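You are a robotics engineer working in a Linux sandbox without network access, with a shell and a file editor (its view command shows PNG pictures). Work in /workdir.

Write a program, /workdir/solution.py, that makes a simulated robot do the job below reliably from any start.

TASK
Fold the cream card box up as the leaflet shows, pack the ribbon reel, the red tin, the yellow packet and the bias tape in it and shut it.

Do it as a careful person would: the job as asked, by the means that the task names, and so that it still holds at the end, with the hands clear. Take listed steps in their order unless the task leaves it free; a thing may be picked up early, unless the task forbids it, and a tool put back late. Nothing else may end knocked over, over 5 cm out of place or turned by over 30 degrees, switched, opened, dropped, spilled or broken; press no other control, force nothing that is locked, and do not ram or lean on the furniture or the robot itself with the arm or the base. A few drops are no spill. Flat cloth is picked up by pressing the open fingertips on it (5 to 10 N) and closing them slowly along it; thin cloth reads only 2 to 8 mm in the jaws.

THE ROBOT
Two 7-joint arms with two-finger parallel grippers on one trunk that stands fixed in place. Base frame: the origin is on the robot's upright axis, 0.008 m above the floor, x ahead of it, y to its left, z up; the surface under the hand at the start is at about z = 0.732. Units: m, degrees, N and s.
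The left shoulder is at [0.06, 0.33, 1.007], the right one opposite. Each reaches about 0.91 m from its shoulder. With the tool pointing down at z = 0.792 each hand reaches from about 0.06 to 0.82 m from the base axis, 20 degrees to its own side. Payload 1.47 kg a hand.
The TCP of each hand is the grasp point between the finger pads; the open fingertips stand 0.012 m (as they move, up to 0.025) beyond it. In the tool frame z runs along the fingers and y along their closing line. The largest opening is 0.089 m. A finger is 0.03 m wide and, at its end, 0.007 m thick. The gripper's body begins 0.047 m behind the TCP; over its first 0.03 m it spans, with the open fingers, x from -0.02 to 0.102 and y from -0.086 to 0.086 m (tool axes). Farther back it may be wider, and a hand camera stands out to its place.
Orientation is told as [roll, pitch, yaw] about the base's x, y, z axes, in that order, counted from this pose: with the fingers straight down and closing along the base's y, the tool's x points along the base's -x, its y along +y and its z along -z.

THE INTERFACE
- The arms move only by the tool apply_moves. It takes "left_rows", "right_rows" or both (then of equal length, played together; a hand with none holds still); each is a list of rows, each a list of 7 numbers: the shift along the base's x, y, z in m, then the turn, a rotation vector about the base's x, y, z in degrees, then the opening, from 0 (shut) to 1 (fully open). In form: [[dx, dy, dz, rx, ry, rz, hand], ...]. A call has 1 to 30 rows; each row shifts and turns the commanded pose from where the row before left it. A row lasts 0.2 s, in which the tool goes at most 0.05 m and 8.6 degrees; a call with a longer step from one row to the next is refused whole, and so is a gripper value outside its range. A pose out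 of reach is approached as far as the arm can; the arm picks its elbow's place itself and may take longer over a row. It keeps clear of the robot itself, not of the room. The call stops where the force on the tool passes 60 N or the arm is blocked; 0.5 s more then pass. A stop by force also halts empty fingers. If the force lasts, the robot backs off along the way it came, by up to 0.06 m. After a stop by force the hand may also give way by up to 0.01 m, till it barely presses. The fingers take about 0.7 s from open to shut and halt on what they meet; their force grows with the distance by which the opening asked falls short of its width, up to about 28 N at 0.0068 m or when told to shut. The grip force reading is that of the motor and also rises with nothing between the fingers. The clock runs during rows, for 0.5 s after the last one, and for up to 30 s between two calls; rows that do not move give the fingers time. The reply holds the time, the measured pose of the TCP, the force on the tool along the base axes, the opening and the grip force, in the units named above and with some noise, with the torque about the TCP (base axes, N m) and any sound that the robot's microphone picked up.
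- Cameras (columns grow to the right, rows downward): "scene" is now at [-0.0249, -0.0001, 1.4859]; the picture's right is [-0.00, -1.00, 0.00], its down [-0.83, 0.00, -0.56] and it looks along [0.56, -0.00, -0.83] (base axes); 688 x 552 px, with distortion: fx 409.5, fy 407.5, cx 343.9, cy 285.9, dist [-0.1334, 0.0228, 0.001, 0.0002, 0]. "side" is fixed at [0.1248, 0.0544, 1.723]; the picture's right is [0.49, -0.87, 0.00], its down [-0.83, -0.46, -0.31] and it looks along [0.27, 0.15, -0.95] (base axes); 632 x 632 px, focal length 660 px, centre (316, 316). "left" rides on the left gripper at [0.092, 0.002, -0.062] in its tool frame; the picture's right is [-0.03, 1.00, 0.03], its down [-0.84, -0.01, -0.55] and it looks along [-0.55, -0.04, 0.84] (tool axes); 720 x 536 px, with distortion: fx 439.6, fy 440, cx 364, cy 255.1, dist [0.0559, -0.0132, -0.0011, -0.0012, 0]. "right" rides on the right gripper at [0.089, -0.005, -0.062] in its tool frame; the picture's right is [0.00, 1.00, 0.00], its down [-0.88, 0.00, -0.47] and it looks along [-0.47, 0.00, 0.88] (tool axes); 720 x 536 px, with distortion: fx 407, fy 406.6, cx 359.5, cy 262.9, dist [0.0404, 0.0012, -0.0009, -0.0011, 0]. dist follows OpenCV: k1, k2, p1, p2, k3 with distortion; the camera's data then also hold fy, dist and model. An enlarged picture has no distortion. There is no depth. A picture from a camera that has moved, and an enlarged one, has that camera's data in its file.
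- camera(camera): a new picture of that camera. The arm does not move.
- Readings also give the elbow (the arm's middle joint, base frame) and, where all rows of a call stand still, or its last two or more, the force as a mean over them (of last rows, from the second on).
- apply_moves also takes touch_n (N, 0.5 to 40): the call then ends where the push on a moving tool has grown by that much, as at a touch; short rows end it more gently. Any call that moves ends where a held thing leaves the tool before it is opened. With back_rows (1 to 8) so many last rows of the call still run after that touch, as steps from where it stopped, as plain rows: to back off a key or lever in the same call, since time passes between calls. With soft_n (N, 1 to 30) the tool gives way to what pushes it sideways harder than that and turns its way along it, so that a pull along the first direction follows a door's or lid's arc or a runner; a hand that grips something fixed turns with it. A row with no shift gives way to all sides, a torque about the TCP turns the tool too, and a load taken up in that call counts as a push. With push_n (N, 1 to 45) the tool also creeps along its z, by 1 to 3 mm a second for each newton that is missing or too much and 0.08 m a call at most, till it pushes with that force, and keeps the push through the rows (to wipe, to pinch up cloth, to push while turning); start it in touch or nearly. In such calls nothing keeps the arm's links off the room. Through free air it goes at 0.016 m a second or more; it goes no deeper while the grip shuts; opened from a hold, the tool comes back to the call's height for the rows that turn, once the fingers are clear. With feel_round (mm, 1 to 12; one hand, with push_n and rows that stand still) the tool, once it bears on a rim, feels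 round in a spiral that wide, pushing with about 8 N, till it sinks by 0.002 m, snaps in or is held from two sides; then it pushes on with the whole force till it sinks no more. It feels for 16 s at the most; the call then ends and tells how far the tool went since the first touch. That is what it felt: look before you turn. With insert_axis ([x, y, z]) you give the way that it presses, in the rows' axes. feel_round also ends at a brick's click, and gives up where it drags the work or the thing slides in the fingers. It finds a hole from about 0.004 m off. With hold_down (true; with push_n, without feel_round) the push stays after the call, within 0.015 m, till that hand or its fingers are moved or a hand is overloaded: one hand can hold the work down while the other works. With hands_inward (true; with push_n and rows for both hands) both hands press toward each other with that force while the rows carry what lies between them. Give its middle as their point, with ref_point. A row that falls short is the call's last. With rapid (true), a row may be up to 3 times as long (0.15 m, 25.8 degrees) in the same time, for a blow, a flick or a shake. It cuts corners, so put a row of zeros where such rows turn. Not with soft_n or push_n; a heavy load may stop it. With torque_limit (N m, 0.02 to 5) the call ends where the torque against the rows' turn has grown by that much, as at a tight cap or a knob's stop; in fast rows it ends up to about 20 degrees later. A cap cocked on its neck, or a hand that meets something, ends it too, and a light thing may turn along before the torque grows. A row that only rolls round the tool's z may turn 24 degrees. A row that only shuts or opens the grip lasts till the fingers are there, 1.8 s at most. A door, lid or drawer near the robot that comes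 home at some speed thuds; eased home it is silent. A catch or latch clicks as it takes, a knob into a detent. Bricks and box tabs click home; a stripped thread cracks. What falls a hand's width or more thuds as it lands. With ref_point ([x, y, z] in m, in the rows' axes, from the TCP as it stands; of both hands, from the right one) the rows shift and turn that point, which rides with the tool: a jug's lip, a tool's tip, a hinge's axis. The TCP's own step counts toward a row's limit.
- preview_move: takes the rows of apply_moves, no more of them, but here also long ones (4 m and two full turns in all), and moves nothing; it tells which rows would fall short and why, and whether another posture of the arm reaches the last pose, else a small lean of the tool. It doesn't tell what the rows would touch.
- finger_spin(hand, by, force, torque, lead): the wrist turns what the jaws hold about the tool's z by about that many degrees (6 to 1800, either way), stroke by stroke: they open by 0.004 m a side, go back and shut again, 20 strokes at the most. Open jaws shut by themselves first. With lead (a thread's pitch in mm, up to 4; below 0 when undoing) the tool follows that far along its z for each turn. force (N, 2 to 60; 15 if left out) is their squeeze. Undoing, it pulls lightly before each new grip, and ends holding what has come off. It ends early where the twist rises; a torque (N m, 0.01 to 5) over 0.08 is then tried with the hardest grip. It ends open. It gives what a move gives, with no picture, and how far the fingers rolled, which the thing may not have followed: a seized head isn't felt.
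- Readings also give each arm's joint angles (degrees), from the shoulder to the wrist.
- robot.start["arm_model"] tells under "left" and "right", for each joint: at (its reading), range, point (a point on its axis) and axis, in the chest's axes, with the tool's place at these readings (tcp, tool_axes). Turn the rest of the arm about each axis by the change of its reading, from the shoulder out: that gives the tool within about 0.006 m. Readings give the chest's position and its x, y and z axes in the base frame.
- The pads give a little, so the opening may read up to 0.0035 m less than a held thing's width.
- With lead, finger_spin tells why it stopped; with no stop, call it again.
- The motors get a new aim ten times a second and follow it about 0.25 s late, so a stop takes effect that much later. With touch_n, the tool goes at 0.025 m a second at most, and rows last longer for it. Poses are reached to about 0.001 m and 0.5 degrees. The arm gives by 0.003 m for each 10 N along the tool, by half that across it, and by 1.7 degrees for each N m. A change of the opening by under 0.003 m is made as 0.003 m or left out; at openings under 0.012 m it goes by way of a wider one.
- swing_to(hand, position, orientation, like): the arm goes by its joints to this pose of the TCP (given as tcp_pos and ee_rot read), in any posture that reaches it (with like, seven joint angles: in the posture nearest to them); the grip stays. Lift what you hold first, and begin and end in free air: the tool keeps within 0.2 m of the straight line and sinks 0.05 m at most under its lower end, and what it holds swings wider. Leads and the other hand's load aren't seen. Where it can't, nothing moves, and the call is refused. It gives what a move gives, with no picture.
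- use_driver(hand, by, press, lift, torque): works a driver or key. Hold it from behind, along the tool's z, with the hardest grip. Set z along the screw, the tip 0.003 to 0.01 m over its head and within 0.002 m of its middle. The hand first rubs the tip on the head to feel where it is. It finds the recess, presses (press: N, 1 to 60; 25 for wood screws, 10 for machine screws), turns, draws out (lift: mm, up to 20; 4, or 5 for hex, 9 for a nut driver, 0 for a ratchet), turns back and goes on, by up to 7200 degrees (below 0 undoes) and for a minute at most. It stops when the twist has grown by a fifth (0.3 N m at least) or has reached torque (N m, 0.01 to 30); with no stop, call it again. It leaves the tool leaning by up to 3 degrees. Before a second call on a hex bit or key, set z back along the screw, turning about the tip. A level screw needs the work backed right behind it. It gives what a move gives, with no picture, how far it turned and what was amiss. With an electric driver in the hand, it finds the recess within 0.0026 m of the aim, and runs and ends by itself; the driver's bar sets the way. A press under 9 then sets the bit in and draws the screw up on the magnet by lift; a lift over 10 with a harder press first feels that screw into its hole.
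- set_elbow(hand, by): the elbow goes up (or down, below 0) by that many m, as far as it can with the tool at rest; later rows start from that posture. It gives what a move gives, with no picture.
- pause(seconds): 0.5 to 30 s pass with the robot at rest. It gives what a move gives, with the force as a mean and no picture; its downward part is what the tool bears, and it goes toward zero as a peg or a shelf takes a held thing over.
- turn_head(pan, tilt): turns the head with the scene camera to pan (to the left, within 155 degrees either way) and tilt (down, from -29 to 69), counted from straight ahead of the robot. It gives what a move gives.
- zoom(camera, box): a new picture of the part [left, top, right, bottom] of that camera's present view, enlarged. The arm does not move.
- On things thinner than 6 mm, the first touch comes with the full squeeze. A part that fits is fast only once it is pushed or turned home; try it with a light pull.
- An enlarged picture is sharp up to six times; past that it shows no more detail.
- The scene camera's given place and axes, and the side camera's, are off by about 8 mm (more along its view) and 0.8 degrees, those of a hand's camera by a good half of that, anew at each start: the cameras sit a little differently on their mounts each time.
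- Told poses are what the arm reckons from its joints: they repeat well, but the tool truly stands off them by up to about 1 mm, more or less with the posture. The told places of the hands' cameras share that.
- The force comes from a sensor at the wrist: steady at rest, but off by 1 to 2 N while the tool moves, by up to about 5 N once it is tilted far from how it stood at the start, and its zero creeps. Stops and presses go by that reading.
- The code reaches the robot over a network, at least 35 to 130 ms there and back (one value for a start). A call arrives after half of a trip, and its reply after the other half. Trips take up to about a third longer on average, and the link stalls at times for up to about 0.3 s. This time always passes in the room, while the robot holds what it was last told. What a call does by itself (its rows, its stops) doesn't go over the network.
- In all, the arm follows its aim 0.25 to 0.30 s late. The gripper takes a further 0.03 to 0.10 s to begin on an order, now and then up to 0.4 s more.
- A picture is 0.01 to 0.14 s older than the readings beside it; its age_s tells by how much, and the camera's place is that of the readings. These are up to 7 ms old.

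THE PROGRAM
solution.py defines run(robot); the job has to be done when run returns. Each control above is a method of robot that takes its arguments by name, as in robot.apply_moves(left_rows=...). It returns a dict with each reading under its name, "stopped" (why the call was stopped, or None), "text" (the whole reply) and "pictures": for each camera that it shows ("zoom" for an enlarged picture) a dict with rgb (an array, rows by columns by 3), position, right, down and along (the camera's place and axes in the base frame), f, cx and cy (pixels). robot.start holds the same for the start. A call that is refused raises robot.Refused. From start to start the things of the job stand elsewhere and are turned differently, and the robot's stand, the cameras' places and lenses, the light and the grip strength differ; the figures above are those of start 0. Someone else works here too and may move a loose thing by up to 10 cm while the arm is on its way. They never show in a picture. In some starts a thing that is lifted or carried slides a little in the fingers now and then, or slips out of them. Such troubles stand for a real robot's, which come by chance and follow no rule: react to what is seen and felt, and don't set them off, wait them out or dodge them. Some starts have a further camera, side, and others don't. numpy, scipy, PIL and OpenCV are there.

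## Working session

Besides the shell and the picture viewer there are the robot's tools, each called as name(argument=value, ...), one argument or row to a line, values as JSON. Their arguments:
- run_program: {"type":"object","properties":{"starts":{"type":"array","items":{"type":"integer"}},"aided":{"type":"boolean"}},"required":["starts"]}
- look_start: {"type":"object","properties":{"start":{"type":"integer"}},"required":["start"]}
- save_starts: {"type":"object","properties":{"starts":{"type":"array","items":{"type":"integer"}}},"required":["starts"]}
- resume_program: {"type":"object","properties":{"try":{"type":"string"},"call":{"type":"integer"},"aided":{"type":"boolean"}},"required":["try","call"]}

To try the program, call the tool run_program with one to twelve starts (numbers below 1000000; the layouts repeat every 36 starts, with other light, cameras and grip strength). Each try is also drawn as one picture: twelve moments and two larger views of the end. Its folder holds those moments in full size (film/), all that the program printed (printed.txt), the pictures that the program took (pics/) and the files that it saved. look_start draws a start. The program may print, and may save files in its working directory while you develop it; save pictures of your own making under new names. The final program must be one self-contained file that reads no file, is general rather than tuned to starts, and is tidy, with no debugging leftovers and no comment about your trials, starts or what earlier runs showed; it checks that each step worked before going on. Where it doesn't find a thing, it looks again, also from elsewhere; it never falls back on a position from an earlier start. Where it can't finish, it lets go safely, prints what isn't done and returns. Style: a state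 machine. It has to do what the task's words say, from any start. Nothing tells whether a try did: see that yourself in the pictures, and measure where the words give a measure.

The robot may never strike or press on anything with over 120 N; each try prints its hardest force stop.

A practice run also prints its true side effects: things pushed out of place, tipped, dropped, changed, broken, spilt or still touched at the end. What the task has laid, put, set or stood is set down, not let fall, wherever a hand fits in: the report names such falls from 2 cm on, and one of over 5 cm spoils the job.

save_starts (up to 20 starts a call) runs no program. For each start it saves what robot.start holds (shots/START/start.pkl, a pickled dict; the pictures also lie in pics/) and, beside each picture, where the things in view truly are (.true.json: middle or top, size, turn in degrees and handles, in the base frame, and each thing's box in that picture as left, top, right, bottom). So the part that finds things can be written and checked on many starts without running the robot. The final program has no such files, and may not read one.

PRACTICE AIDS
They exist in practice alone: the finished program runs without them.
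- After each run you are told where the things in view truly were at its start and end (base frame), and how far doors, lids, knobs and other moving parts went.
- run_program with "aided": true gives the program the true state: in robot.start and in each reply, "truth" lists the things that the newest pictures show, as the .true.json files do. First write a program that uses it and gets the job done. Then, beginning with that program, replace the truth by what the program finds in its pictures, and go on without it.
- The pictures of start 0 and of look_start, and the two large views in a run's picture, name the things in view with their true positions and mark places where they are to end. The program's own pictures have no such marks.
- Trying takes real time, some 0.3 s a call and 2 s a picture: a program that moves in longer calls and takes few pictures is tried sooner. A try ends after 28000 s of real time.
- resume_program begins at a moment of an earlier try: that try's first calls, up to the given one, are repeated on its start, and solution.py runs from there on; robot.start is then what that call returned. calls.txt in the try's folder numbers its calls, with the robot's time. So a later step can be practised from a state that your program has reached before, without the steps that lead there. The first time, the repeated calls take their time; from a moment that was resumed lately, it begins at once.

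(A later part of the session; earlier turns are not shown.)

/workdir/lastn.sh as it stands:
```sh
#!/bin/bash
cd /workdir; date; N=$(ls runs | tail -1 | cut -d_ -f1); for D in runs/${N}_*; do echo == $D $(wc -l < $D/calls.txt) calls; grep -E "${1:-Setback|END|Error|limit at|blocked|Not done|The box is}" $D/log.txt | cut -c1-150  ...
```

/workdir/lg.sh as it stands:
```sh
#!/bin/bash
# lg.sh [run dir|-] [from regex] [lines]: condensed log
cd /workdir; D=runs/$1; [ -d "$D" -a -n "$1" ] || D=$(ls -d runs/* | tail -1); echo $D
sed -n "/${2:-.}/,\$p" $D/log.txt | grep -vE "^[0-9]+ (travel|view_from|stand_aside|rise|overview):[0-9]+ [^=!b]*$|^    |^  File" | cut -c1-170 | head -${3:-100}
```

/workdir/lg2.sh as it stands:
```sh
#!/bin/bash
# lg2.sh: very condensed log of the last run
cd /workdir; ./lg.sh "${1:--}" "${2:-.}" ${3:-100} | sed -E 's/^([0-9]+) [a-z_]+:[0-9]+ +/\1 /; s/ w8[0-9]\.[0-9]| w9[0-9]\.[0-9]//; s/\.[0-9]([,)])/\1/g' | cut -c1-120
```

run_program(
  starts=[222,223,224,225,226,227,228,229,230,231,232,233],
  aided=true,
)

```text
start 222: the program ran to its end; ended at 714 s after 354 calls; force stops 0; side effects: none; picture: runs/113_start222/film.png
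truly, at the start (base frame, m): cream card box middle [0.394, 0.188, 0.741], turned -4.0 degrees; ribbon reel middle [0.331, -0.076, 0.75], turned -47.0 degrees; cream card box inside top [0.394, 0.19, 0.742], turned -4.0 degrees; red tin middle [0.33, -0.177, 0.748], turned 158.0 degrees; yellow packet middle [0.458, -0.093, 0.748], turned 175.0 degrees; bias tape middle [0.451, -0.176, 0.748], turned 94.0 degrees; cream card box back wall middle [0.401, 0.296, 0.741], turned to -0.0 degrees (shut 90.0, open 0.0); cream card box right side middle [0.507, 0.18, 0.741], turned to -0.0 degrees (shut 90.0, open 0.0); cream card box right back ear middle [0.514, 0.288, 0.741], turned to 0.0 degrees (shut 90.0, open 0.0); cream card box front wall middle [0.387, 0.08, 0.741], turned to -0.0 degrees (shut 90.0, open 0.0); cream card box left side middle [0.281, 0.196, 0.741], turned to -0.0 degrees (shut 90.0, open 0.0); cream card box right front ear middle [0.499, 0.073, 0.741], turned to -0.0 degrees (shut 90.0, open 0.0); cream card box wall top middle [0.385, 0.05, 0.741], turned to -0.0 degrees (shut 90.0, open 0.0); cream card box left back ear middle [0.288, 0.303, 0.741], turned to 0.0 degrees (shut 90.0, open 0.0); leaflet middle [0.674, 0.13, 0.872], turned -92.0 degrees; cream card box left front ear middle [0.274, 0.088, 0.741], turned to -0.0 degrees (shut 90.0, open 0.0)
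truly, at the end (base frame, m): cream card box middle [0.414, 0.041, 0.741], turned 0.0 degrees; ribbon reel middle [0.444, 0.073, 0.753], turned -92.0 degrees; cream card box inside top [0.414, 0.043, 0.742], turned 0.0 degrees; red tin middle [0.378, 0.08, 0.751], turned 128.0 degrees; yellow packet middle [0.449, 0.01, 0.751], turned 90.0 degrees; bias tape middle [0.373, 0.016, 0.751], turned 90.0 degrees; cream card box left back ear middle [0.356, 0.12, 0.768], turned to 89.6 degrees (shut 90.0, open 0.0); cream card box back wall middle [0.413, 0.124, 0.767], turned to 87.6 degrees (shut 90.0, open 0.0)
truly, parts that move: cream card box back wall turns from 90 (shut) to 0 (open) degrees: -0 at the start, -0.1 to 90.5 on the way, 87.6 at the end; cream card box right side turns from 90 (shut) to 0 (open) degrees: -0 at the start, -0 to 147.9 on the way, 88.9 at the end; cream card box right back ear turns from 90 (shut) to 0 (open) degrees: 0 at the start, -32.3 to 171.1 on the way, 89.4 at the end; cream card box front wall turns from 90 (shut) to 0 (open) degrees: -0 at the start, -0 to 90.6 on the way, 89.5 at the end; cream card box left side turns from 90 (shut) to 0 (open) degrees: -0 at the start, -0 to 146.6 on the way, 89.3 at the end; cream card box right front ear turns from 90 (shut) to 0 (open) degrees: -0 at the start, -32.4 to 171.6 on the way, 89.6 at the end; cream card box wall top turns from 90 (shut) to 0 (open) degrees: -0 at the start, -0 to 85.4 on the way, 82.8 at the end; cream card box left back ear turns from 90 (shut) to 0 (open) degrees: 0 at the start, -27.9 to 172 on the way, 89.6 at the end

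start 223: the program ran to its end; ended at 284 s after 140 calls; force stops 0; side effects: none; picture: runs/113_start223/film.png
truly, at the start (base frame, m): cream card box middle [0.411, 0.047, 0.746], turned -9.0 degrees; ribbon reel middle [0.554, -0.153, 0.754], turned 48.0 degrees; cream card box inside top [0.411, 0.049, 0.748], turned -9.0 degrees; red tin middle [0.506, -0.214, 0.753], turned 31.0 degrees; yellow packet middle [0.315, -0.202, 0.753], turned 135.0 degrees; bias tape middle [0.406, -0.251, 0.753], turned 6.0 degrees; cream card box right side middle [0.522, 0.029, 0.746], turned to -0.0 degrees (shut 90.0, open 0.0); cream card box back wall middle [0.428, 0.154, 0.746], turned to -0.0 degrees (shut 90.0, open 0.0); cream card box right back ear middle [0.539, 0.135, 0.746], turned to 0.0 degrees (shut 90.0, open 0.0); cream card box front wall middle [0.393, -0.06, 0.746], turned to -0.0 degrees (shut 90.0, open 0.0); cream card box right front ear middle [0.505, -0.077, 0.746], turned to -0.0 degrees (shut 90.0, open 0.0); cream card box left side middle [0.299, 0.065, 0.746], turned to -0.0 degrees (shut 90.0, open 0.0); cream card box wall top middle [0.389, -0.089, 0.746], turned to -0.0 degrees (shut 90.0, open 0.0); cream card box left back ear middle [0.316, 0.172, 0.746], turned to 0.0 degrees (shut 90.0, open 0.0); cream card box inner wall middle [0.384, -0.118, 0.746], turned to -0.0 degrees (shut 90.0, open 0.0); cream card box lid middle [0.445, 0.256, 0.746], turned to 0.0 degrees (shut 90.0, open 0.0)
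truly, at the end (base frame, m): cream card box middle [0.415, 0.055, 0.746], turned 1.0 degrees; ribbon reel middle [0.554, -0.153, 0.754], turned 48.0 degrees; cream card box inside top [0.415, 0.057, 0.748], turned 1.0 degrees; red tin middle [0.506, -0.214, 0.753], turned 31.0 degrees; yellow packet middle [0.315, -0.202, 0.753], turned 135.0 degrees; bias tape middle [0.406, -0.251, 0.753], turned 6.0 degrees; cream card box left front ear middle [0.32, -0.053, 0.772], turned to -19.3 degrees (shut 90.0, open 0.0); cream card box left back ear middle [0.316, 0.159, 0.772], turned to -19.2 degrees (shut 90.0, open 0.0); cream card box right front ear middle [0.515, -0.048, 0.772], turned to -22.4 degrees (shut 90.0, open 0.0); cream card box right back ear middle [0.511, 0.162, 0.772], turned to -22.4 degrees (shut 90.0, open 0.0); cream card box left side middle [0.328, 0.053, 0.773], turned to 88.3 degrees (shut 90.0, open 0.0); cream card box right side middle [0.502, 0.057, 0.773], turned to 89.2 degrees (shut 90.0, open 0.0); cream card box back wall middle [0.413, 0.163, 0.746], turned to -0.0 degrees (shut 90.0, open 0.0); cream card box front wall middle [0.417, -0.053, 0.746], turned to 0.1 degrees (shut 90.0, open 0.0); cream card box lid middle [0.411, 0.266, 0.746], turned to -0.0 degrees (shut 90.0, open 0.0); cream card box wall top middle [0.418, -0.083, 0.746], turned to 0.5 degrees (shut 90.0, open 0.0)
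truly, parts that move: cream card box right side turns from 90 (shut) to 0 (open) degrees: -0 at the start, -0 to 152 on the way, 89.2 at the end; cream card box back wall turns from 90 (shut) to 0 (open) degrees: -0 at the start, -0 to -0 on the way, -0 at the end; cream card box right back ear turns from 90 (shut) to 0 (open) degrees: 0 at the start, -48.3 to 0 on the way, -22.4 at the end; cream card box front wall turns from 90 (shut) to 0 (open) degrees: -0 at the start, -0 to 1.2 on the way, 0.1 at the end; cream card box right front ear turns from 90 (shut) to 0 (open) degrees: -0 at the start, -48.4 to -0 on the way, -22.4 at the end; cream card box left side turns from 90 (shut) to 0 (open) degrees: -0 at the start, -0.2 to 149.7 on the way, 88.3 at the end; cream card box wall top turns from 90 (shut) to 0 (open) degrees: -0 at the start, -0 to 0.5 on the way, 0.5 at the end; cream card box left back ear turns from 90 (shut) to 0 (open) degrees: 0 at the start, -40.1 to 1.7 on the way, -19.2 at the end

start 224: the program ran to its end; ended at 717 s after 343 calls; force stops 0; side effects: none; picture: runs/113_start224/film.png
truly, at the start (base frame, m): cream card box middle [0.396, 0.174, 0.74], turned 20.0 degrees; ribbon reel middle [0.407, -0.15, 0.749], turned -112.0 degrees; cream card box inside top [0.395, 0.176, 0.742], turned 20.0 degrees; red tin middle [0.336, -0.099, 0.748], turned -46.0 degrees; yellow packet middle [0.502, -0.064, 0.747], turned 27.0 degrees; bias tape middle [0.26, -0.172, 0.747], turned -15.0 degrees; cream card box right side middle [0.502, 0.213, 0.74], turned to -0.0 degrees (shut 90.0, open 0.0); cream card box back wall middle [0.359, 0.276, 0.74], turned to -0.0 degrees (shut 90.0, open 0.0); cream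 card box right back ear middle [0.465, 0.314, 0.74], turned to 0.0 degrees (shut 90.0, open 0.0); cream card box front wall middle [0.433, 0.072, 0.74], turned to -0.0 degrees (shut 90.0, open 0.0); cream card box left side middle [0.289, 0.136, 0.74], turned to -0.0 degrees (shut 90.0, open 0.0); cream card box right front ear middle [0.539, 0.111, 0.74], turned to -0.0 degrees (shut 90.0, open 0.0); cream card box left back ear middle [0.253, 0.237, 0.74], turned to 0.0 degrees (shut 90.0, open 0.0); cream card box wall top middle [0.443, 0.044, 0.74], turned to -0.0 degrees (shut 90.0, open 0.0); cream card box lid middle [0.324, 0.373, 0.74], turned to 0.0 degrees (shut 90.0, open 0.0); cream card box left front ear middle [0.326, 0.035, 0.74], turned to -0.0 degrees (shut 90.0, open 0.0)
truly, at the end (base frame, m): cream card box middle [0.385, 0.053, 0.74], turned -10.0 degrees; ribbon reel middle [0.42, 0.078, 0.752], turned -152.0 degrees; cream card box inside top [0.385, 0.054, 0.742], turned -10.0 degrees; red tin middle [0.358, 0.096, 0.751], turned -101.0 degrees; yellow packet middle [0.418, 0.015, 0.75], turned -100.0 degrees; bias tape middle [0.342, 0.033, 0.75], turned -100.0 degrees; cream card box left back ear middle [0.342, 0.14, 0.767], turned to 89.5 degrees (shut 90.0, open 0.0); cream card box back wall middle [0.399, 0.134, 0.767], turned to 87.7 degrees (shut 90.0, open 0.0)
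truly, parts that move: cream card box right side turns from 90 (shut) to 0 (open) degrees: -0 at the start, -0 to 149.7 on the way, 89.5 at the end; cream card box back wall turns from 90 (shut) to 0 (open) degrees: -0 at the start, -0.1 to 90.5 on the way, 87.7 at the end; cream card box right back ear turns from 90 (shut) to 0 (open) degrees: 0 at the start, -39.8 to 172 on the way, 89.4 at the end; cream card box front wall turns from 90 (shut) to 0 (open) degrees: -0 at the start, -0 to 90.8 on the way, 89.5 at the end; cream card box left side turns from 90 (shut) to 0 (open) degrees: -0 at the start, -0 to 147.6 on the way, 89.5 at the end; cream card box right front ear turns from 90 (shut) to 0 (open) degrees: -0 at the start, -39.9 to 172 on the way, 89.6 at the end; cream card box left back ear turns from 90 (shut) to 0 (open) degrees: 0 at the start, -31.2 to 172 on the way, 89.5 at the end; cream card box wall top turns from 90 (shut) to 0 (open) degrees: -0 at the start, -0.5 to 87.5 on the way, 84.3 at the end

start 225: the program ran to its end; ended at 673 s after 315 calls; force stops 0; side effects: none; picture: runs/113_start225/film.png
truly, at the start (base frame, m): cream card box middle [0.403, 0.151, 0.738], turned 9.0 degrees; ribbon reel middle [0.43, -0.174, 0.747], turned -75.0 degrees; cream card box inside top [0.403, 0.153, 0.74], turned 9.0 degrees; red tin middle [0.583, -0.06, 0.747], turned -113.0 degrees; yellow packet middle [0.489, -0.13, 0.746], turned -64.0 degrees; bias tape middle [0.669, -0.028, 0.746], turned 67.0 degrees; cream card box right side middle [0.515, 0.168, 0.738], turned to -0.0 degrees (shut 90.0, open 0.0); cream card box front wall middle [0.419, 0.044, 0.738], turned to -0.0 degrees (shut 90.0, open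 0.0); cream card box right front ear middle [0.531, 0.062, 0.738], turned to -0.0 degrees (shut 90.0, open 0.0); cream card box wall top middle [0.424, 0.015, 0.738], turned to -0.0 degrees (shut 90.0, open 0.0); cream card box inner wall middle [0.428, -0.014, 0.738], turned to -0.0 degrees (shut 90.0, open 0.0); cream card box back wall middle [0.387, 0.258, 0.738], turned to -0.0 degrees (shut 90.0, open 0.0); cream card box left side middle [0.291, 0.134, 0.738], turned to -0.0 degrees (shut 90.0, open 0.0); cream card box right back ear middle [0.499, 0.275, 0.738], turned to 0.0 degrees (shut 90.0, open 0.0); cream card box left front ear middle [0.308, 0.028, 0.738], turned to -0.0 degrees (shut 90.0, open 0.0); cream card box left back ear middle [0.275, 0.241, 0.738], turned to 0.0 degrees (shut 90.0, open 0.0)
truly, at the end (base frame, m): cream card box middle [0.434, 0.04, 0.738], turned 4.0 degrees; ribbon reel middle [0.459, 0.072, 0.75], turned -146.0 degrees; cream card box inside top [0.434, 0.041, 0.74], turned 4.0 degrees; red tin middle [0.394, 0.074, 0.75], turned -139.0 degrees; yellow packet middle [0.471, 0.011, 0.749], turned -86.0 degrees; bias tape middle [0.395, 0.01, 0.749], turned 94.0 degrees; cream card box left back ear middle [0.371, 0.114, 0.765], turned to 89.6 degrees (shut 90.0, open 0.0)
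truly, parts that move: cream card box right side turns from 90 (shut) to 0 (open) degrees: -0 at the start, -0 to 147.4 on the way, 89.1 at the end; cream card box front wall turns from 90 (shut) to 0 (open) degrees: -0 at the start, -0 to 90.6 on the way, 89.5 at the end; cream card box right front ear turns from 90 (shut) to 0 (open) degrees: -0 at the start, -30.2 to 171.5 on the way, 89.6 at the end; cream card box wall top turns from 90 (shut) to 0 (open) degrees: -0 at the start, -0 to 86.1 on the way, 82.8 at the end; cream card box inner wall turns from 90 (shut) to 0 (open) degrees: -0 at the start, -0 to 122 on the way, 96.4 at the end; cream card box back wall turns from 90 (shut) to 0 (open) degrees: -0 at the start, -0.1 to 90.5 on the way, 87.1 at the end; cream card box left side turns from 90 (shut) to 0 (open) degrees: -0 at the start, -0 to 147.2 on the way, 89.4 at the end; cream card box right back ear turns from 90 (shut) to 0 (open) degrees: 0 at the start, -30.2 to 172 on the way, 89.4 at the end

start 226: the program ran to its end; ended at 735 s after 358 calls; force stops 0; side effects: none; picture: runs/113_start226/film.png
truly, at the start (base frame, m): cream card box middle [0.545, 0.136, 0.747], turned 18.0 degrees; ribbon reel middle [0.525, -0.153, 0.756], turned -79.0 degrees; cream card box inside top [0.545, 0.137, 0.748], turned 18.0 degrees; red tin middle [0.72, -0.007, 0.754], turned 127.0 degrees; yellow packet middle [0.461, -0.083, 0.754], turned 128.0 degrees; bias tape middle [0.592, -0.175, 0.755], turned -145.0 degrees; cream card box left side middle [0.438, 0.1, 0.747], turned to -0.0 degrees (shut 90.0, open 0.0); cream card box left back ear middle [0.404, 0.202, 0.747], turned to 0.0 degrees (shut 90.0, open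 0.0); cream card box back wall middle [0.511, 0.238, 0.747], turned to -0.0 degrees (shut 90.0, open 0.0); cream card box left front ear middle [0.472, -0.002, 0.747], turned to -0.0 degrees (shut 90.0, open 0.0); cream card box left lid wing middle [0.381, 0.307, 0.747], turned to 0.0 degrees (shut 90.0, open 0.0); cream card box front wall middle [0.58, 0.033, 0.747], turned to -0.0 degrees (shut 90.0, open 0.0); cream card box lid middle [0.479, 0.336, 0.747], turned to 0.0 degrees (shut 90.0, open 0.0); cream card box wall top middle [0.589, 0.005, 0.747], turned to -0.0 degrees (shut 90.0, open 0.0); cream card box right side middle [0.653, 0.171, 0.747], turned to -0.0 degrees (shut 90.0, open 0.0); cream card box right back ear middle [0.619, 0.273, 0.747], turned to 0.0 degrees (shut 90.0, open 0.0)
truly, at the end (base frame, m): cream card box middle [0.482, 0.012, 0.747], turned 5.0 degrees; ribbon reel middle [0.511, 0.047, 0.759], turned -89.0 degrees; cream card box inside top [0.482, 0.014, 0.748], turned 5.0 degrees; red tin middle [0.444, 0.049, 0.757], turned 117.0 degrees; yellow packet middle [0.523, -0.015, 0.757], turned 94.0 degrees; bias tape middle [0.446, -0.017, 0.758], turned 95.0 degrees
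truly, parts that move: cream card box left side turns from 90 (shut) to 0 (open) degrees: -0 at the start, -0.1 to 150.9 on the way, 89.8 at the end; cream card box left back ear turns from 90 (shut) to 0 (open) degrees: 0 at the start, -44.7 to 172 on the way, 89.4 at the end; cream card box back wall turns from 90 (shut) to 0 (open) degrees: -0 at the start, -0.1 to 90.5 on the way, 87.1 at the end; cream card box left front ear turns from 90 (shut) to 0 (open) degrees: -0 at the start, -44.7 to 172 on the way, 89.6 at the end; cream card box left lid wing turns from 90 (shut) to 0 (open) degrees: 0 at the start, 0 to 158.4 on the way, 93.4 at the end; cream card box front wall turns from 90 (shut) to 0 (open) degrees: -0 at the start, -0 to 90.6 on the way, 89.5 at the end; cream card box lid turns from 90 (shut) to 0 (open) degrees: 0 at the start, 0 to 93.7 on the way, 93.7 at the end; cream card box wall top turns from 90 (shut) to 0 (open) degrees: -0 at the start, -0 to 89.3 on the way, 86.2 at the end

start 227: the program ran to its end; ended at 758 s after 348 calls; force stops 0; side effects: none; picture: runs/113_start227/film.png
truly, at the start (base frame, m): cream card box middle [0.48, 0.096, 0.751], turned 33.0 degrees; ribbon reel middle [0.357, -0.079, 0.76], turned -11.0 degrees; cream card box inside top [0.48, 0.098, 0.753], turned 33.0 degrees; red tin middle [0.463, -0.21, 0.759], turned -109.0 degrees; yellow packet middle [0.689, -0.202, 0.759], turned 84.0 degrees; bias tape middle [0.55, -0.136, 0.759], turned -163.0 degrees; cream card box left front ear middle [0.443, -0.055, 0.751], turned to -0.0 degrees (shut 90.0, open 0.0); cream card box back wall middle [0.422, 0.187, 0.751], turned to -0.0 degrees (shut 90.0, open 0.0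); cream card box inner wall middle [0.571, -0.045, 0.751], turned to -0.0 degrees (shut 90.0, open 0.0); cream card box left side middle [0.385, 0.035, 0.751], turned to -0.0 degrees (shut 90.0, open 0.0); cream card box left back ear middle [0.327, 0.126, 0.751], turned to 0.0 degrees (shut 90.0, open 0.0); cream card box wall top middle [0.555, -0.02, 0.751], turned to -0.0 degrees (shut 90.0, open 0.0); cream card box right side middle [0.576, 0.157, 0.751], turned to -0.0 degrees (shut 90.0, open 0.0); cream card box right back ear middle [0.518, 0.248, 0.751], turned to 0.0 degrees (shut 90.0, open 0.0); cream card box front wall middle [0.539, 0.005, 0.751], turned to -0.0 degrees (shut 90.0, open 0.0); cream card box lid middle [0.367, 0.274, 0.751], turned to 0.0 degrees (shut 90.0, open 0.0)
truly, at the end (base frame, m): cream card box middle [0.494, 0.001, 0.751], turned 6.0 degrees; ribbon reel middle [0.521, 0.035, 0.763], turned -80.0 degrees; cream card box inside top [0.494, 0.003, 0.753], turned 6.0 degrees; red tin middle [0.454, 0.036, 0.762], turned -118.0 degrees; yellow packet middle [0.533, -0.028, 0.762], turned 96.0 degrees; bias tape middle [0.457, -0.03, 0.762], turned 95.0 degrees
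truly, parts that move: cream card box left front ear turns from 90 (shut) to 0 (open) degrees: -0 at the start, -43.5 to 170.3 on the way, 89.6 at the end; cream card box back wall turns from 90 (shut) to 0 (open) degrees: -0 at the start, -0.1 to 90.5 on the way, 87.1 at the end; cream card box inner wall turns from 90 (shut) to 0 (open) degrees: -0 at the start, -0 to 133.2 on the way, 94.6 at the end; cream card box left side turns from 90 (shut) to 0 (open) degrees: -0 at the start, -0 to 150.5 on the way, 90.3 at the end; cream card box left back ear turns from 90 (shut) to 0 (open) degrees: 0 at the start, -43.5 to 172 on the way, 89.5 at the end; cream card box wall top turns from 90 (shut) to 0 (open) degrees: -0 at the start, -0 to 87.3 on the way, 84.6 at the end; cream card box right side turns from 90 (shut) to 0 (open) degrees: -0 at the start, -0 to 147 on the way, 90.2 at the end; cream card box right back ear turns from 90 (shut) to 0 (open) degrees: 0 at the start, -28.3 to 172 on the way, 89.5 at the end

start 228: the program ran to its end; ended at 699 s after 331 calls; force stops 0; side effects: none; picture: runs/113_start228/film.png
truly, at the start (base frame, m): cream card box middle [0.416, 0.115, 0.733], turned -1.0 degrees; ribbon reel middle [0.551, -0.164, 0.741], turned -68.0 degrees; cream card box inside top [0.416, 0.117, 0.734], turned -1.0 degrees; red tin middle [0.431, -0.237, 0.74], turned -45.0 degrees; yellow packet middle [0.578, -0.232, 0.74], turned -11.0 degrees; bias tape middle [0.377, -0.128, 0.74], turned 127.0 degrees; cream card box right side middle [0.529, 0.113, 0.733], turned to -0.0 degrees (shut 90.0, open 0.0); cream card box right front ear middle [0.527, 0.006, 0.733], turned to -0.0 degrees (shut 90.0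, open 0.0); cream card box front wall middle [0.414, 0.007, 0.733], turned to -0.0 degrees (shut 90.0, open 0.0); leaflet middle [0.707, 0.089, 0.864], turned -92.0 degrees; cream card box wall top middle [0.413, -0.023, 0.733], turned to -0.0 degrees (shut 90.0, open 0.0); cream card box right back ear middle [0.531, 0.221, 0.733], turned to 0.0 degrees (shut 90.0, open 0.0); cream card box inner wall middle [0.413, -0.052, 0.733], turned to -0.0 degrees (shut 90.0, open 0.0); cream card box back wall middle [0.418, 0.224, 0.733], turned to -0.0 degrees (shut 90.0, open 0.0); cream card box left side middle [0.303, 0.118, 0.733], turned to -0.0 degrees (shut 90.0, open 0.0); cream card box left front ear middle [0.301, 0.01, 0.733], turned to -0.0 degrees (shut 90.0, open 0.0)
truly, at the end (base frame, m): cream card box middle [0.432, 0.04, 0.733], turned 5.0 degrees; ribbon reel middle [0.458, 0.074, 0.744], turned -78.0 degrees; cream card box inside top [0.432, 0.042, 0.734], turned 5.0 degrees; red tin middle [0.392, 0.075, 0.743], turned -56.0 degrees; yellow packet middle [0.47, 0.01, 0.743], turned -85.0 degrees; bias tape middle [0.394, 0.012, 0.743], turned 94.0 degrees; cream card box left back ear middle [0.368, 0.114, 0.759], turned to 89.5 degrees (shut 90.0, open 0.0)
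truly, parts that move: cream card box right side turns from 90 (shut) to 0 (open) degrees: -0 at the start, -0 to 150.3 on the way, 89.4 at the end; cream card box right front ear turns from 90 (shut) to 0 (open) degrees: -0 at the start, -42.1 to 172 on the way, 89.6 at the end; cream card box front wall turns from 90 (shut) to 0 (open) degrees: -0 at the start, -0 to 90.6 on the way, 89.5 at the end; cream card box wall top turns from 90 (shut) to 0 (open) degrees: -0 at the start, -0 to 83.4 on the way, 80.8 at the end; cream card box right back ear turns from 90 (shut) to 0 (open) degrees: 0 at the start, -42.1 to 172 on the way, 89.4 at the end; cream card box inner wall turns from 90 (shut) to 0 (open) degrees: -0 at the start, -0 to 121.3 on the way, 98.3 at the end; cream card box back wall turns from 90 (shut) to 0 (open) degrees: -0 at the start, -0.1 to 90.5 on the way, 87 at the end; cream card box left side turns from 90 (shut) to 0 (open) degrees: -0 at the start, -0 to 148 on the way, 89.4 at the end

start 229: the program ran to its end; ended at 807 s after 393 calls; force stops 0; side effects: none; picture: runs/113_start229/film.png
truly, at the start (base frame, m): cream card box middle [0.578, 0.169, 0.751], turned 0.0 degrees; ribbon reel middle [0.514, -0.053, 0.759], turned 133.0 degrees; cream card box inside top [0.578, 0.171, 0.752], turned 0.0 degrees; red tin middle [0.542, -0.157, 0.758], turned -121.0 degrees; yellow packet middle [0.651, -0.151, 0.757], turned 148.0 degrees; bias tape middle [0.764, -0.071, 0.758], turned -150.0 degrees; cream card box inner wall middle [0.579, 0.001, 0.751], turned to -0.0 degrees (shut 90.0, open 0.0); cream card box left side middle [0.465, 0.168, 0.751], turned to -0.0 degrees (shut 90.0, open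 0.0); cream card box left back ear middle [0.464, 0.276, 0.751], turned to 0.0 degrees (shut 90.0, open 0.0); cream card box wall top middle [0.578, 0.031, 0.751], turned to -0.0 degrees (shut 90.0, open 0.0); cream card box left front ear middle [0.465, 0.061, 0.751], turned to -0.0 degrees (shut 90.0, open 0.0); cream card box back wall middle [0.577, 0.277, 0.751], turned to 0.0 degrees (shut 90.0, open 0.0); cream card box front wall middle [0.578, 0.061, 0.751], turned to -0.0 degrees (shut 90.0, open 0.0); cream card box left lid wing middle [0.474, 0.383, 0.751], turned to 0.0 degrees (shut 90.0, open 0.0); cream card box right front ear middle [0.691, 0.062, 0.751], turned to -0.0 degrees (shut 90.0, open 0.0); cream card box lid middle [0.577, 0.38, 0.751], turned to 0.0 degrees (shut 90.0, open 0.0)
truly, at the end (base frame, m): cream card box middle [0.544, -0.054, 0.751], turned 4.0 degrees; ribbon reel middle [0.574, -0.018, 0.762], turned 122.0 degrees; cream card box inside top [0.543, -0.053, 0.752], turned 4.0 degrees; red tin middle [0.507, -0.015, 0.761], turned -132.0 degrees; yellow packet middle [0.583, -0.08, 0.76], turned 95.0 degrees; bias tape middle [0.506, -0.082, 0.761], turned -86.0 degrees
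truly, parts that move: cream card box inner wall turns from 90 (shut) to 0 (open) degrees: -0 at the start, -0 to 121.6 on the way, 93.6 at the end; cream card box left side turns from 90 (shut) to 0 (open) degrees: -0 at the start, -0.1 to 146.9 on the way, 89.1 at the end; cream card box left back ear turns from 90 (shut) to 0 (open) degrees: 0 at the start, -27.9 to 172 on the way, 89.4 at the end; cream card box wall top turns from 90 (shut) to 0 (open) degrees: -0 at the start, -0.1 to 88.3 on the way, 85.6 at the end; cream card box left front ear turns from 90 (shut) to 0 (open) degrees: -0 at the start, -27.9 to 172 on the way, 89.6 at the end; cream card box back wall turns from 90 (shut) to 0 (open) degrees: 0 at the start, -0.1 to 90.5 on the way, 87.1 at the end; cream card box front wall turns from 90 (shut) to 0 (open) degrees: -0 at the start, -0.1 to 90.6 on the way, 89.5 at the end; cream card box left lid wing turns from 90 (shut) to 0 (open) degrees: 0 at the start, 0 to 153.6 on the way, 90.9 at the end

start 230: the program ran to its end; ended at 734 s after 363 calls; force stops 0; side effects: none; picture: runs/113_start230/film.png
truly, at the start (base frame, m): cream card box middle [0.379, 0.04, 0.745], turned -4.0 degrees; ribbon reel middle [0.339, -0.177, 0.754], turned -12.0 degrees; cream card box inside top [0.379, 0.042, 0.747], turned -4.0 degrees; red tin middle [0.275, -0.179, 0.752], turned 4.0 degrees; yellow packet middle [0.422, -0.215, 0.752], turned 149.0 degrees; bias tape middle [0.573, 0.026, 0.753], turned 80.0 degrees; cream card box back wall middle [0.387, 0.148, 0.745], turned to -0.0 degrees (shut 90.0, open 0.0); cream card box right side middle [0.492, 0.032, 0.745], turned to -0.0 degrees (shut 90.0, open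 0.0); cream card box front wall middle [0.371, -0.068, 0.745], turned to -0.0 degrees (shut 90.0, open 0.0); cream card box left side middle [0.266, 0.048, 0.745], turned to -0.0 degrees (shut 90.0, open 0.0); cream card box right back ear middle [0.5, 0.139, 0.745], turned to 0.0 degrees (shut 90.0, open 0.0); cream card box wall top middle [0.369, -0.098, 0.745], turned to -0.0 degrees (shut 90.0, open 0.0); cream card box inner wall middle [0.367, -0.127, 0.745], turned to -0.0 degrees (shut 90.0, open 0.0); cream card box right front ear middle [0.484, -0.075, 0.745], turned to -0.0 degrees (shut 90.0, open 0.0); cream card box left back ear middle [0.274, 0.156, 0.745], turned to 0.0 degrees (shut 90.0, open 0.0); cream card box left front ear middle [0.259, -0.059, 0.745], turned to -0.0 degrees (shut 90.0, open 0.0)
truly, at the end (base frame, m): cream card box middle [0.411, 0.001, 0.745], turned 5.0 degrees; ribbon reel middle [0.437, 0.036, 0.757], turned -21.0 degrees; cream card box inside top [0.411, 0.002, 0.747], turned 5.0 degrees; red tin middle [0.37, 0.037, 0.755], turned 9.0 degrees; yellow packet middle [0.45, -0.025, 0.755], turned 96.0 degrees; bias tape middle [0.373, -0.029, 0.756], turned 96.0 degrees
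truly, parts that move: cream card box back wall turns from 90 (shut) to 0 (open) degrees: -0 at the start, -0.1 to 90.6 on the way, 87 at the end; cream card box right side turns from 90 (shut) to 0 (open) degrees: -0 at the start, -0 to 152.8 on the way, 91.3 at the end; cream card box front wall turns from 90 (shut) to 0 (open) degrees: -0 at the start, -0 to 90.7 on the way, 89.5 at the end; cream card box left side turns from 90 (shut) to 0 (open) degrees: -0 at the start, -0 to 153.8 on the way, 90.1 at the end; cream card box right back ear turns from 90 (shut) to 0 (open) degrees: 0 at the start, -51.6 to 172 on the way, 89.5 at the end; cream card box wall top turns from 90 (shut) to 0 (open) degrees: -0 at the start, -0 to 88.8 on the way, 85.6 at the end; cream card box inner wall turns from 90 (shut) to 0 (open) degrees: -0 at the start, -0 to 131.2 on the way, 93.6 at the end; cream card box right front ear turns from 90 (shut) to 0 (open) degrees: -0 at the start, -51.6 to 171.5 on the way, 89.6 at the end

start 231: the program ran to its end; ended at 788 s after 379 calls; force stops 1, the hardest at 60 N; side effects: none; picture: runs/113_start231/film.png
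truly, at the start (base frame, m): cream card box middle [0.582, 0.198, 0.732], turned -53.0 degrees; ribbon reel middle [0.544, -0.199, 0.74], turned 164.0 degrees; cream card box inside top [0.584, 0.199, 0.733], turned -53.0 degrees; red tin middle [0.499, -0.072, 0.739], turned -31.0 degrees; yellow packet middle [0.357, -0.051, 0.739], turned 69.0 degrees; bias tape middle [0.399, -0.133, 0.739], turned -180.0 degrees; cream card box left front ear middle [0.428, 0.223, 0.732], turned to -0.0 degrees (shut 90.0, open 0.0); cream card box left side middle [0.514, 0.288, 0.732], turned to -0.0 degrees (shut 90.0, open 0.0); cream card box wall top middle [0.472, 0.115, 0.732], turned to -0.0 degrees (shut 90.0, open 0.0); cream card box front wall middle [0.496, 0.133, 0.732], turned to -0.0 degrees (shut 90.0, open 0.0); cream card box inner wall middle [0.449, 0.097, 0.732], turned to -0.0 degrees (shut 90.0, open 0.0); cream card box left back ear middle [0.6, 0.353, 0.732], turned to 0.0 degrees (shut 90.0, open 0.0); cream card box right front ear middle [0.565, 0.043, 0.732], turned to -0.0 degrees (shut 90.0, open 0.0); cream card box back wall middle [0.669, 0.263, 0.732], turned to -0.0 degrees (shut 90.0, open 0.0); cream card box right side middle [0.651, 0.108, 0.732], turned to -0.0 degrees (shut 90.0, open 0.0)
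truly, at the end (base frame, m): cream card box middle [0.543, -0.046, 0.732], turned 5.0 degrees; ribbon reel middle [0.568, -0.011, 0.743], turned 156.0 degrees; cream card box inside top [0.543, -0.044, 0.733], turned 5.0 degrees; red tin middle [0.503, -0.011, 0.742], turned -41.0 degrees; yellow packet middle [0.581, -0.072, 0.742], turned 95.0 degrees; bias tape middle [0.505, -0.075, 0.742], turned 95.0 degrees
truly, parts that move: cream card box left front ear turns from 90 (shut) to 0 (open) degrees: -0 at the start, -27.9 to 172 on the way, 89.6 at the end; cream card box left side turns from 90 (shut) to 0 (open) degrees: -0 at the start, -0 to 146.8 on the way, 89.4 at the end; cream card box wall top turns from 90 (shut) to 0 (open) degrees: -0 at the start, -0 to 86.1 on the way, 83.3 at the end; cream card box front wall turns from 90 (shut) to 0 (open) degrees: -0 at the start, -0 to 90.5 on the way, 89.5 at the end; cream card box inner wall turns from 90 (shut) to 0 (open) degrees: -0 at the start, -0 to 116.6 on the way, 95.8 at the end; cream card box left back ear turns from 90 (shut) to 0 (open) degrees: 0 at the start, -27.9 to 172 on the way, 89.4 at the end; cream card box right front ear turns from 90 (shut) to 0 (open) degrees: -0 at the start, -47.6 to 171.7 on the way, 89.6 at the end; cream card box back wall turns from 90 (shut) to 0 (open) degrees: -0 at the start, -0.1 to 90.5 on the way, 87.2 at the end

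start 232: the program ran to its end; ended at 865 s after 422 calls; force stops 0; side effects: none; picture: runs/113_start232/film.png
truly, at the start (base frame, m): cream card box middle [0.6, 0.146, 0.744], turned -1.0 degrees; ribbon reel middle [0.738, -0.099, 0.752], turned -32.0 degrees; cream card box inside top [0.6, 0.147, 0.745], turned -1.0 degrees; red tin middle [0.524, -0.112, 0.751], turned 117.0 degrees; yellow packet middle [0.632, -0.101, 0.75], turned -152.0 degrees; bias tape middle [0.817, -0.009, 0.752], turned -76.0 degrees; cream card box left side middle [0.487, 0.148, 0.744], turned to -0.0 degrees (shut 90.0, open 0.0); cream card box left back ear middle [0.489, 0.256, 0.744], turned to 0.0 degrees (shut 90.0, open 0.0); cream card box left front ear middle [0.484, 0.041, 0.744], turned to -0.0 degrees (shut 90.0, open 0.0); cream card box back wall middle [0.602, 0.254, 0.744], turned to -0.0 degrees (shut 90.0, open 0.0); cream card box left lid wing middle [0.502, 0.363, 0.744], turned to 0.0 degrees (shut 90.0, open 0.0); cream card box front wall middle [0.597, 0.037, 0.744], turned to -0.0 degrees (shut 90.0, open 0.0); cream card box wall top middle [0.597, 0.008, 0.744], turned to -0.0 degrees (shut 90.0, open 0.0); cream card box inner wall middle [0.596, -0.022, 0.744], turned to -0.0 degrees (shut 90.0, open 0.0); cream card box lid middle [0.605, 0.357, 0.744], turned to 0.0 degrees (shut 90.0, open 0.0); cream card box right side middle [0.713, 0.143, 0.744], turned to -0.0 degrees (shut 90.0, open 0.0)
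truly, at the end (base frame, m): cream card box middle [0.541, -0.051, 0.744], turned 5.0 degrees; ribbon reel middle [0.569, -0.018, 0.755], turned -26.0 degrees; cream card box inside top [0.541, -0.049, 0.745], turned 5.0 degrees; red tin middle [0.504, -0.016, 0.754], turned 104.0 degrees; yellow packet middle [0.582, -0.079, 0.753], turned -85.0 degrees; bias tape middle [0.505, -0.081, 0.755], turned -85.0 degrees
truly, parts that move: cream card box left side turns from 90 (shut) to 0 (open) degrees: -0 at the start, -0.2 to 147.4 on the way, 89.3 at the end; cream card box left back ear turns from 90 (shut) to 0 (open) degrees: 0 at the start, -30.4 to 172 on the way, 89.4 at the end; cream card box left front ear turns from 90 (shut) to 0 (open) degrees: -0 at the start, -30.5 to 172 on the way, 89.6 at the end; cream card box back wall turns from 90 (shut) to 0 (open) degrees: -0 at the start, -0.1 to 90.6 on the way, 87.1 at the end; cream card box left lid wing turns from 90 (shut) to 0 (open) degrees: 0 at the start, 0 to 153.7 on the way, 90.8 at the end; cream card box front wall turns from 90 (shut) to 0 (open) degrees: -0 at the start, -0 to 90.7 on the way, 89.5 at the end; cream card box wall top turns from 90 (shut) to 0 (open) degrees: -0 at the start, -0.5 to 87.2 on the way, 85.2 at the end; cream card box inner wall turns from 90 (shut) to 0 (open) degrees: -0 at the start, -0.1 to 130.9 on the way, 94 at the end

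start 233: the program ran to its end; ended at 782 s after 368 calls; force stops 0; side effects: none; picture: runs/113_start233/film.png
truly, at the start (base frame, m): cream card box middle [0.554, 0.186, 0.734], turned -35.0 degrees; ribbon reel middle [0.333, -0.005, 0.742], turned -14.0 degrees; cream card box inside top [0.555, 0.188, 0.735], turned -35.0 degrees; red tin middle [0.5, -0.202, 0.742], turned -4.0 degrees; yellow packet middle [0.421, -0.118, 0.74], turned 154.0 degrees; bias tape middle [0.569, -0.137, 0.741], turned -57.0 degrees; cream card box left side middle [0.461, 0.251, 0.734], turned to -0.0 degrees (shut 90.0, open 0.0); cream card box left back ear middle [0.523, 0.339, 0.734], turned to 0.0 degrees (shut 90.0, open 0.0); cream card box left front ear middle [0.4, 0.163, 0.734], turned to -0.0 degrees (shut 90.0, open 0.0); cream card box back wall middle [0.616, 0.275, 0.734], turned to -0.0 degrees (shut 90.0, open 0.0); cream card box front wall middle [0.492, 0.098, 0.734], turned to -0.0 degrees (shut 90.0, open 0.0); cream card box wall top middle [0.475, 0.073, 0.734], turned to -0.0 degrees (shut 90.0, open 0.0); cream card box inner wall middle [0.458, 0.049, 0.734], turned to -0.0 degrees (shut 90.0, open 0.0); cream card box right side middle [0.647, 0.121, 0.734], turned to -0.0 degrees (shut 90.0, open 0.0); cream card box left lid wing middle [0.593, 0.421, 0.734], turned to 0.0 degrees (shut 90.0, open 0.0); cream card box right front ear middle [0.585, 0.033, 0.734], turned to -0.0 degrees (shut 90.0, open 0.0)
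truly, at the end (base frame, m): cream card box middle [0.455, 0.007, 0.734], turned -11.0 degrees; ribbon reel middle [0.492, 0.032, 0.745], turned -85.0 degrees; cream card box inside top [0.455, 0.008, 0.735], turned -11.0 degrees; red tin middle [0.426, 0.049, 0.745], turned -29.0 degrees; yellow packet middle [0.485, -0.031, 0.743], turned 79.0 degrees; bias tape middle [0.41, -0.014, 0.744], turned -101.0 degrees
truly, parts that move: cream card box left side turns from 90 (shut) to 0 (open) degrees: -0 at the start, -0.1 to 147.6 on the way, 89.7 at the end; cream card box left back ear turns from 90 (shut) to 0 (open) degrees: 0 at the start, -30.9 to 171.9 on the way, 89.4 at the end; cream card box left front ear turns from 90 (shut) to 0 (open) degrees: -0 at the start, -31 to 172 on the way, 89.6 at the end; cream card box back wall turns from 90 (shut) to 0 (open) degrees: -0 at the start, -0.2 to 90.5 on the way, 87.2 at the end; cream card box front wall turns from 90 (shut) to 0 (open) degrees: -0 at the start, -0 to 90.6 on the way, 89.6 at the end; cream card box wall top turns from 90 (shut) to 0 (open) degrees: -0 at the start, -0.4 to 83.7 on the way, 80.1 at the end; cream card box inner wall turns from 90 (shut) to 0 (open) degrees: -0 at the start, -0 to 131.8 on the way, 99 at the end; cream card box right side turns from 90 (shut) to 0 (open) degrees: -0 at the start, -0 to 149.8 on the way, 90.1 at the end
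```

```bash
cd /workdir && cp -r src bak/src113; ./lastn.sh
```

```text
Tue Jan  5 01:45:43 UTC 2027
== runs/113_start222 354 calls
      1 The box is folded, packed and shut.
      1 END Sr=89 Sl=89 EFr=90 EFl=90 EBr=89 EBl=90 F=90 T=83 I=96 B=88 L=92 Wr=92 Wl=91 Fl=87
== runs/113_start223 140 calls
      5 Setback in folding up the sides: the box is not where it was.
      1 Not done: folding up the sides, folding in the back ears, folding in the front ears, folding up the front wall, rolling the inner wall into its slots,
      1 END Sr=89 Sl=88 EFr=-22 EFl=-19 EBr=-22 EBl=-19 F=0 T=0 I=0 B=-0 L=-0 Wr=0 Wl=-0 Fl=0
== runs/113_start224 343 calls
      1 The box is folded, packed and shut.
      1 END Sr=90 Sl=90 EFr=90 EFl=90 EBr=89 EBl=90 F=90 T=84 I=95 B=88 L=93 Wr=91 Wl=92 Fl=86
== runs/113_start225 315 calls
      1 The box is folded, packed and shut.
      1 END Sr=89 Sl=89 EFr=90 EFl=90 EBr=89 EBl=90 F=90 T=83 I=96 B=87 L=93 Wr=91 Wl=91 Fl=87
== runs/113_start226 358 calls
      1 The box is folded, packed and shut.
      1 END Sr=90 Sl=90 EFr=90 EFl=90 EBr=89 EBl=89 F=90 T=86 I=93 B=87 L=94 Wr=90 Wl=93 Fl=86
== runs/113_start227 348 calls
      1 The box is folded, packed and shut.
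      1 END Sr=90 Sl=90 EFr=90 EFl=90 EBr=90 EBl=90 F=90 T=85 I=95 B=87 L=93 Wr=91 Wl=93 Fl=86
== runs/113_start228 331 calls
      1 The box is folded, packed and shut.
      1 END Sr=89 Sl=89 EFr=90 EFl=90 EBr=89 EBl=90 F=90 T=81 I=98 B=87 L=93 Wr=91 Wl=92 Fl=87
== runs/113_start229 393 calls
      1 The box is folded, packed and shut.
      1 END Sr=90 Sl=89 EFr=90 EFl=90 EBr=89 EBl=89 F=90 T=86 I=94 B=87 L=93 Wr=91 Wl=91 Fl=86
== runs/113_start230 363 calls
      1 The box is folded, packed and shut.
      1 END Sr=91 Sl=90 EFr=90 EFl=90 EBr=90 EBl=90 F=90 T=86 I=94 B=87 L=94 Wr=92 Wl=92 Fl=86
== runs/113_start231 379 calls
      1 68 pry:1122  l(94.4,15.3,1.4) w88.9 F(-0.5,0.1,0.4) box(-0.2,-1.4,0.6,0.0) !!stopped in row 5 (right hand): the force on the tool passed its limit at 
      1 Setback in folding up the sides: the move was stopped: stopped in row 5 (right hand): the force on the tool passed its limit at 60 N (the readings are
      1 The box is folded, packed and shut.
      1 END Sr=89 Sl=89 EFr=90 EFl=90 EBr=89 EBl=89 F=90 T=83 I=96 B=87 L=93 Wr=91 Wl=91 Fl=87
== runs/113_start232 422 calls
      1 Setback in laying the blank within reach: the red tin is not in the fingers.
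      1 The box is folded, packed and shut.
      1 END Sr=90 Sl=89 EFr=90 EFl=90 EBr=90 EBl=89 F=90 T=85 I=94 B=87 L=92 Wr=91 Wl=91 Fl=88
== runs/113_start233 368 calls
      1 The box is folded, packed and shut.
      1 END Sr=90 Sl=90 EFr=90 EFl=90 EBr=90 EBl=89 F=90 T=80 I=99 B=87 L=92 Wr=92 Wl=92 Fl=87
```

```bash
cd /workdir && ./lg2.sh 113_start223 "== sides" 130
```

```text
runs/113_start223
== sides call 30 t 67.4
31 r(0,-199,130) w0.0 F(-0,0,-0) box(0,0,0,0)
  # sight_box 409,51,744,0.9 n200 share 0.79 doubt 0.4 err(0,1,0)
36 r(-0,-29,9) w0.0 F(-0,-1,18)
37 r(-0,-29,9) w0.0 F(0,-0,32)
38 r(-0,-29,9) w0.0 F(-0,-1,37)
  # sight_box 409,52,744,0.9 n170 share 0.67 doubt 0.4 err(0,0,0)
43 l(97,16,1) F(2,0,3)
44 r(-1,-30,9) w0.0 F(-6,0,34)
45 l(93,17,1) F(13,1,3) box(-0,0,0,0)
46 l(93,17,1) F(13,1,3)
47 l(74,18,39) F(12,3,7) Sr=47 box(-1,0,1,0)
48 l(100,16,19) F(-0,0,0) Sr=19 box(-0,0,1,0)
49 l(39,15,45) F(3,-1,-1) Sr=94
50 l(8,15,27) F(10,-0,11) Sr=146 EFr=-25 EBr=-24
51 pause l(6,15,24) F(9,-0,8) r(-1,-30,9) w0.0 F(-6,0,34) Sr=152 EFr=-48 EBr=-48
52 l(58,16,42) F(-0,-0,0) Sr=89 EFr=-22 EBr=-22
53 r(-1,-30,9) w0.0 F(-1,-1,38)
54 r(-1,-30,9) w0.0 F(-0,-0,35)
  # sight_box 409,52,744,2.4 n126 share 0.50 doubt 0.6 err(-0,0,-0)
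  # measure_fold 89
57 l(-101,16,117) F(0,0,0) box(-0,0,-0,0)
59 l(-97,16,1) F(0,0,0)
60 r(-1,-30,9) w0.0 F(5,-0,36)
61 l(-93,16,1) F(-12,1,0) box(0,0,-0,0)
62 l(-92,16,1) F(-12,2,-0) box(1,0,-1,0)
63 l(-75,16,39) F(-14,5,9) Sl=47 box(2,0,-1,0)
64 l(-100,15,19) F(0,0,0) Sl=19 box(1,0,-1,0)
65 l(-40,14,44) F(-3,-0,-1) Sl=92
66 l(-7,14,27) F(-8,-1,14) Sl=147 EFl=-28 EBl=-28
67 pause l(-7,15,26) F(-6,-1,11) r(-0,-30,10) w0.0 F(7,-0,35) Sl=150 EFl=-40 EBl=-40
68 l(-60,15,42) F(-0,0,-0) Sl=88 EFl=-19 EBl=-19
69 r(-0,-30,10) w0.0 F(2,1,33)
70 r(-0,-30,10) w0.0 F(0,-0,34)
  # sight_box 410,51,744,1.0 n88 share 0.32 doubt 0.7 err(0,1,-0)
Setback in folding up the sides: the box is not where it was.
73 l(0,149,248) F(0,-0,-0)
74 r(-0,-30,10) w0.0 F(0,1,2)
75 r(-0,-51,239) w0.0 F(0,1,0)
  # sight_box 411,52,744,0.8 n314 share 0.91 doubt 1.4 err(-0,0,0)
== sides call 78 t 172.0
79 r(-0,-199,129) w0.0 F(0,0,-0) box(-0,0,0,0)
  # sight_box 411,51,744,1.1 n114 share 0.42 doubt 0.8 err(-0,1,-0)
82 r(-0,-29,108) w0.0 F(0,1,0) box(-0,1,-0,0)
84 r(-0,-29,9) w0.0 F(-0,-0,18)
85 r(-0,-29,9) w0.0 F(-0,-2,34)
86 r(-0,-29,9) w0.0 F(-0,-0,36)
  # sight_box 411,52,744,1.1 n86 share 0.32 doubt 0.7 err(-0,0,-0)
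Setback in folding up the sides: the box is not where it was.
89 l(-0,150,248) F(-0,-0,-0)
90 r(0,-29,10) w0.0 F(-0,0,3) box(0,1,-0,0)
91 r(-0,-50,238) w0.0 F(0,1,0)
  # sight_box 412,52,744,0.8 n313 share 0.92 doubt 1.4 err(-0,0,0)
== sides call 94 t 199.3
95 r(0,-198,129) w0.0 F(0,0,-0) box(-0,0,0,0)
  # sight_box 412,52,744,1.1 n112 share 0.42 doubt 0.7 err(0,0,-0)
101 r(-1,-31,9) w0.0 F(-1,-0,18) box(0,1,-0,0)
102 r(-1,-31,9) w0.0 F(-1,-2,35)
103 r(-1,-31,9) w0.0 F(-0,-0,36)
  # sight_box 412,52,744,1.1 n87 share 0.32 doubt 0.7 err(-0,1,-0)
Setback in folding up the sides: the box is not where it was.
106 l(0,150,248) F(-0,-0,-0)
107 r(0,-30,10) w0.0 F(-0,0,3) box(1,1,-0,0)
108 r(-0,-51,238) w0.0 F(0,1,0)
  # sight_box 413,53,744,0.9 n311 share 0.91 doubt 1.4 err(-0,0,0)
== sides call 111 t 230.0
112 r(-0,-201,130) w0.0 F(0,0,-0) box(-0,0,0,0)
  # sight_box 413,52,744,1.1 n115 share 0.42 doubt 0.7 err(-0,1,-0)
117 r(-1,-30,10) w0.0 F(-2,-0,18)
118 r(-1,-30,9) w0.0 F(0,-1,34)
119 r(-1,-30,9) w0.0 F(0,-0,36)
  # sight_box 413,53,744,1.2 n83 share 0.31 doubt 0.7 err(-0,0,-0)
Setback in folding up the sides: the box is not where it was.
122 l(-0,150,248) F(-0,0,-0)
123 r(-0,-30,10) w0.0 F(-0,1,3) box(1,1,-0,0)
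124 r(-0,-51,238) w0.0 F(0,1,0)
  # sight_box 414,53,744,0.9 n313 share 0.92 doubt 1.4 err(-0,0,0)
== sides call 127 t 258.6
128 r(0,-200,130) w0.0 F(-0,0,-0) box(-0,0,0,0)
  # sight_box 414,53,744,1.2 n109 share 0.41 doubt 0.8 err(-0,0,-0)
133 r(-0,-30,9) w0.0 F(-1,-0,17) box(-0,1,-0,0)
134 r(-0,-30,9) w0.0 F(0,-2,35)
135 r(-0,-30,9) w0.0 F(0,-0,35)
  # sight_box 414,54,744,1.2 n87 share 0.32 doubt 0.7 err(-0,0,-0)
Setback in folding up the sides: the box is not where it was.
138 l(0,150,248) F(0,-0,0)
139 r(0,-30,10) w0.0 F(-0,1,1) box(0,1,-0,0)
140 r(-0,-51,239) w0.0 F(0,1,0)
Not done: folding up the sides, folding in the back ears, folding in the front ears, folding up the front wall, rolling 
END Sr=89 Sl=88 EFr=-22 EFl=-19 EBr=-22 EBl=-19 F=0 T=0 I=0 B=-0 L=-0 Wr=0 Wl=-0 Fl=0
```

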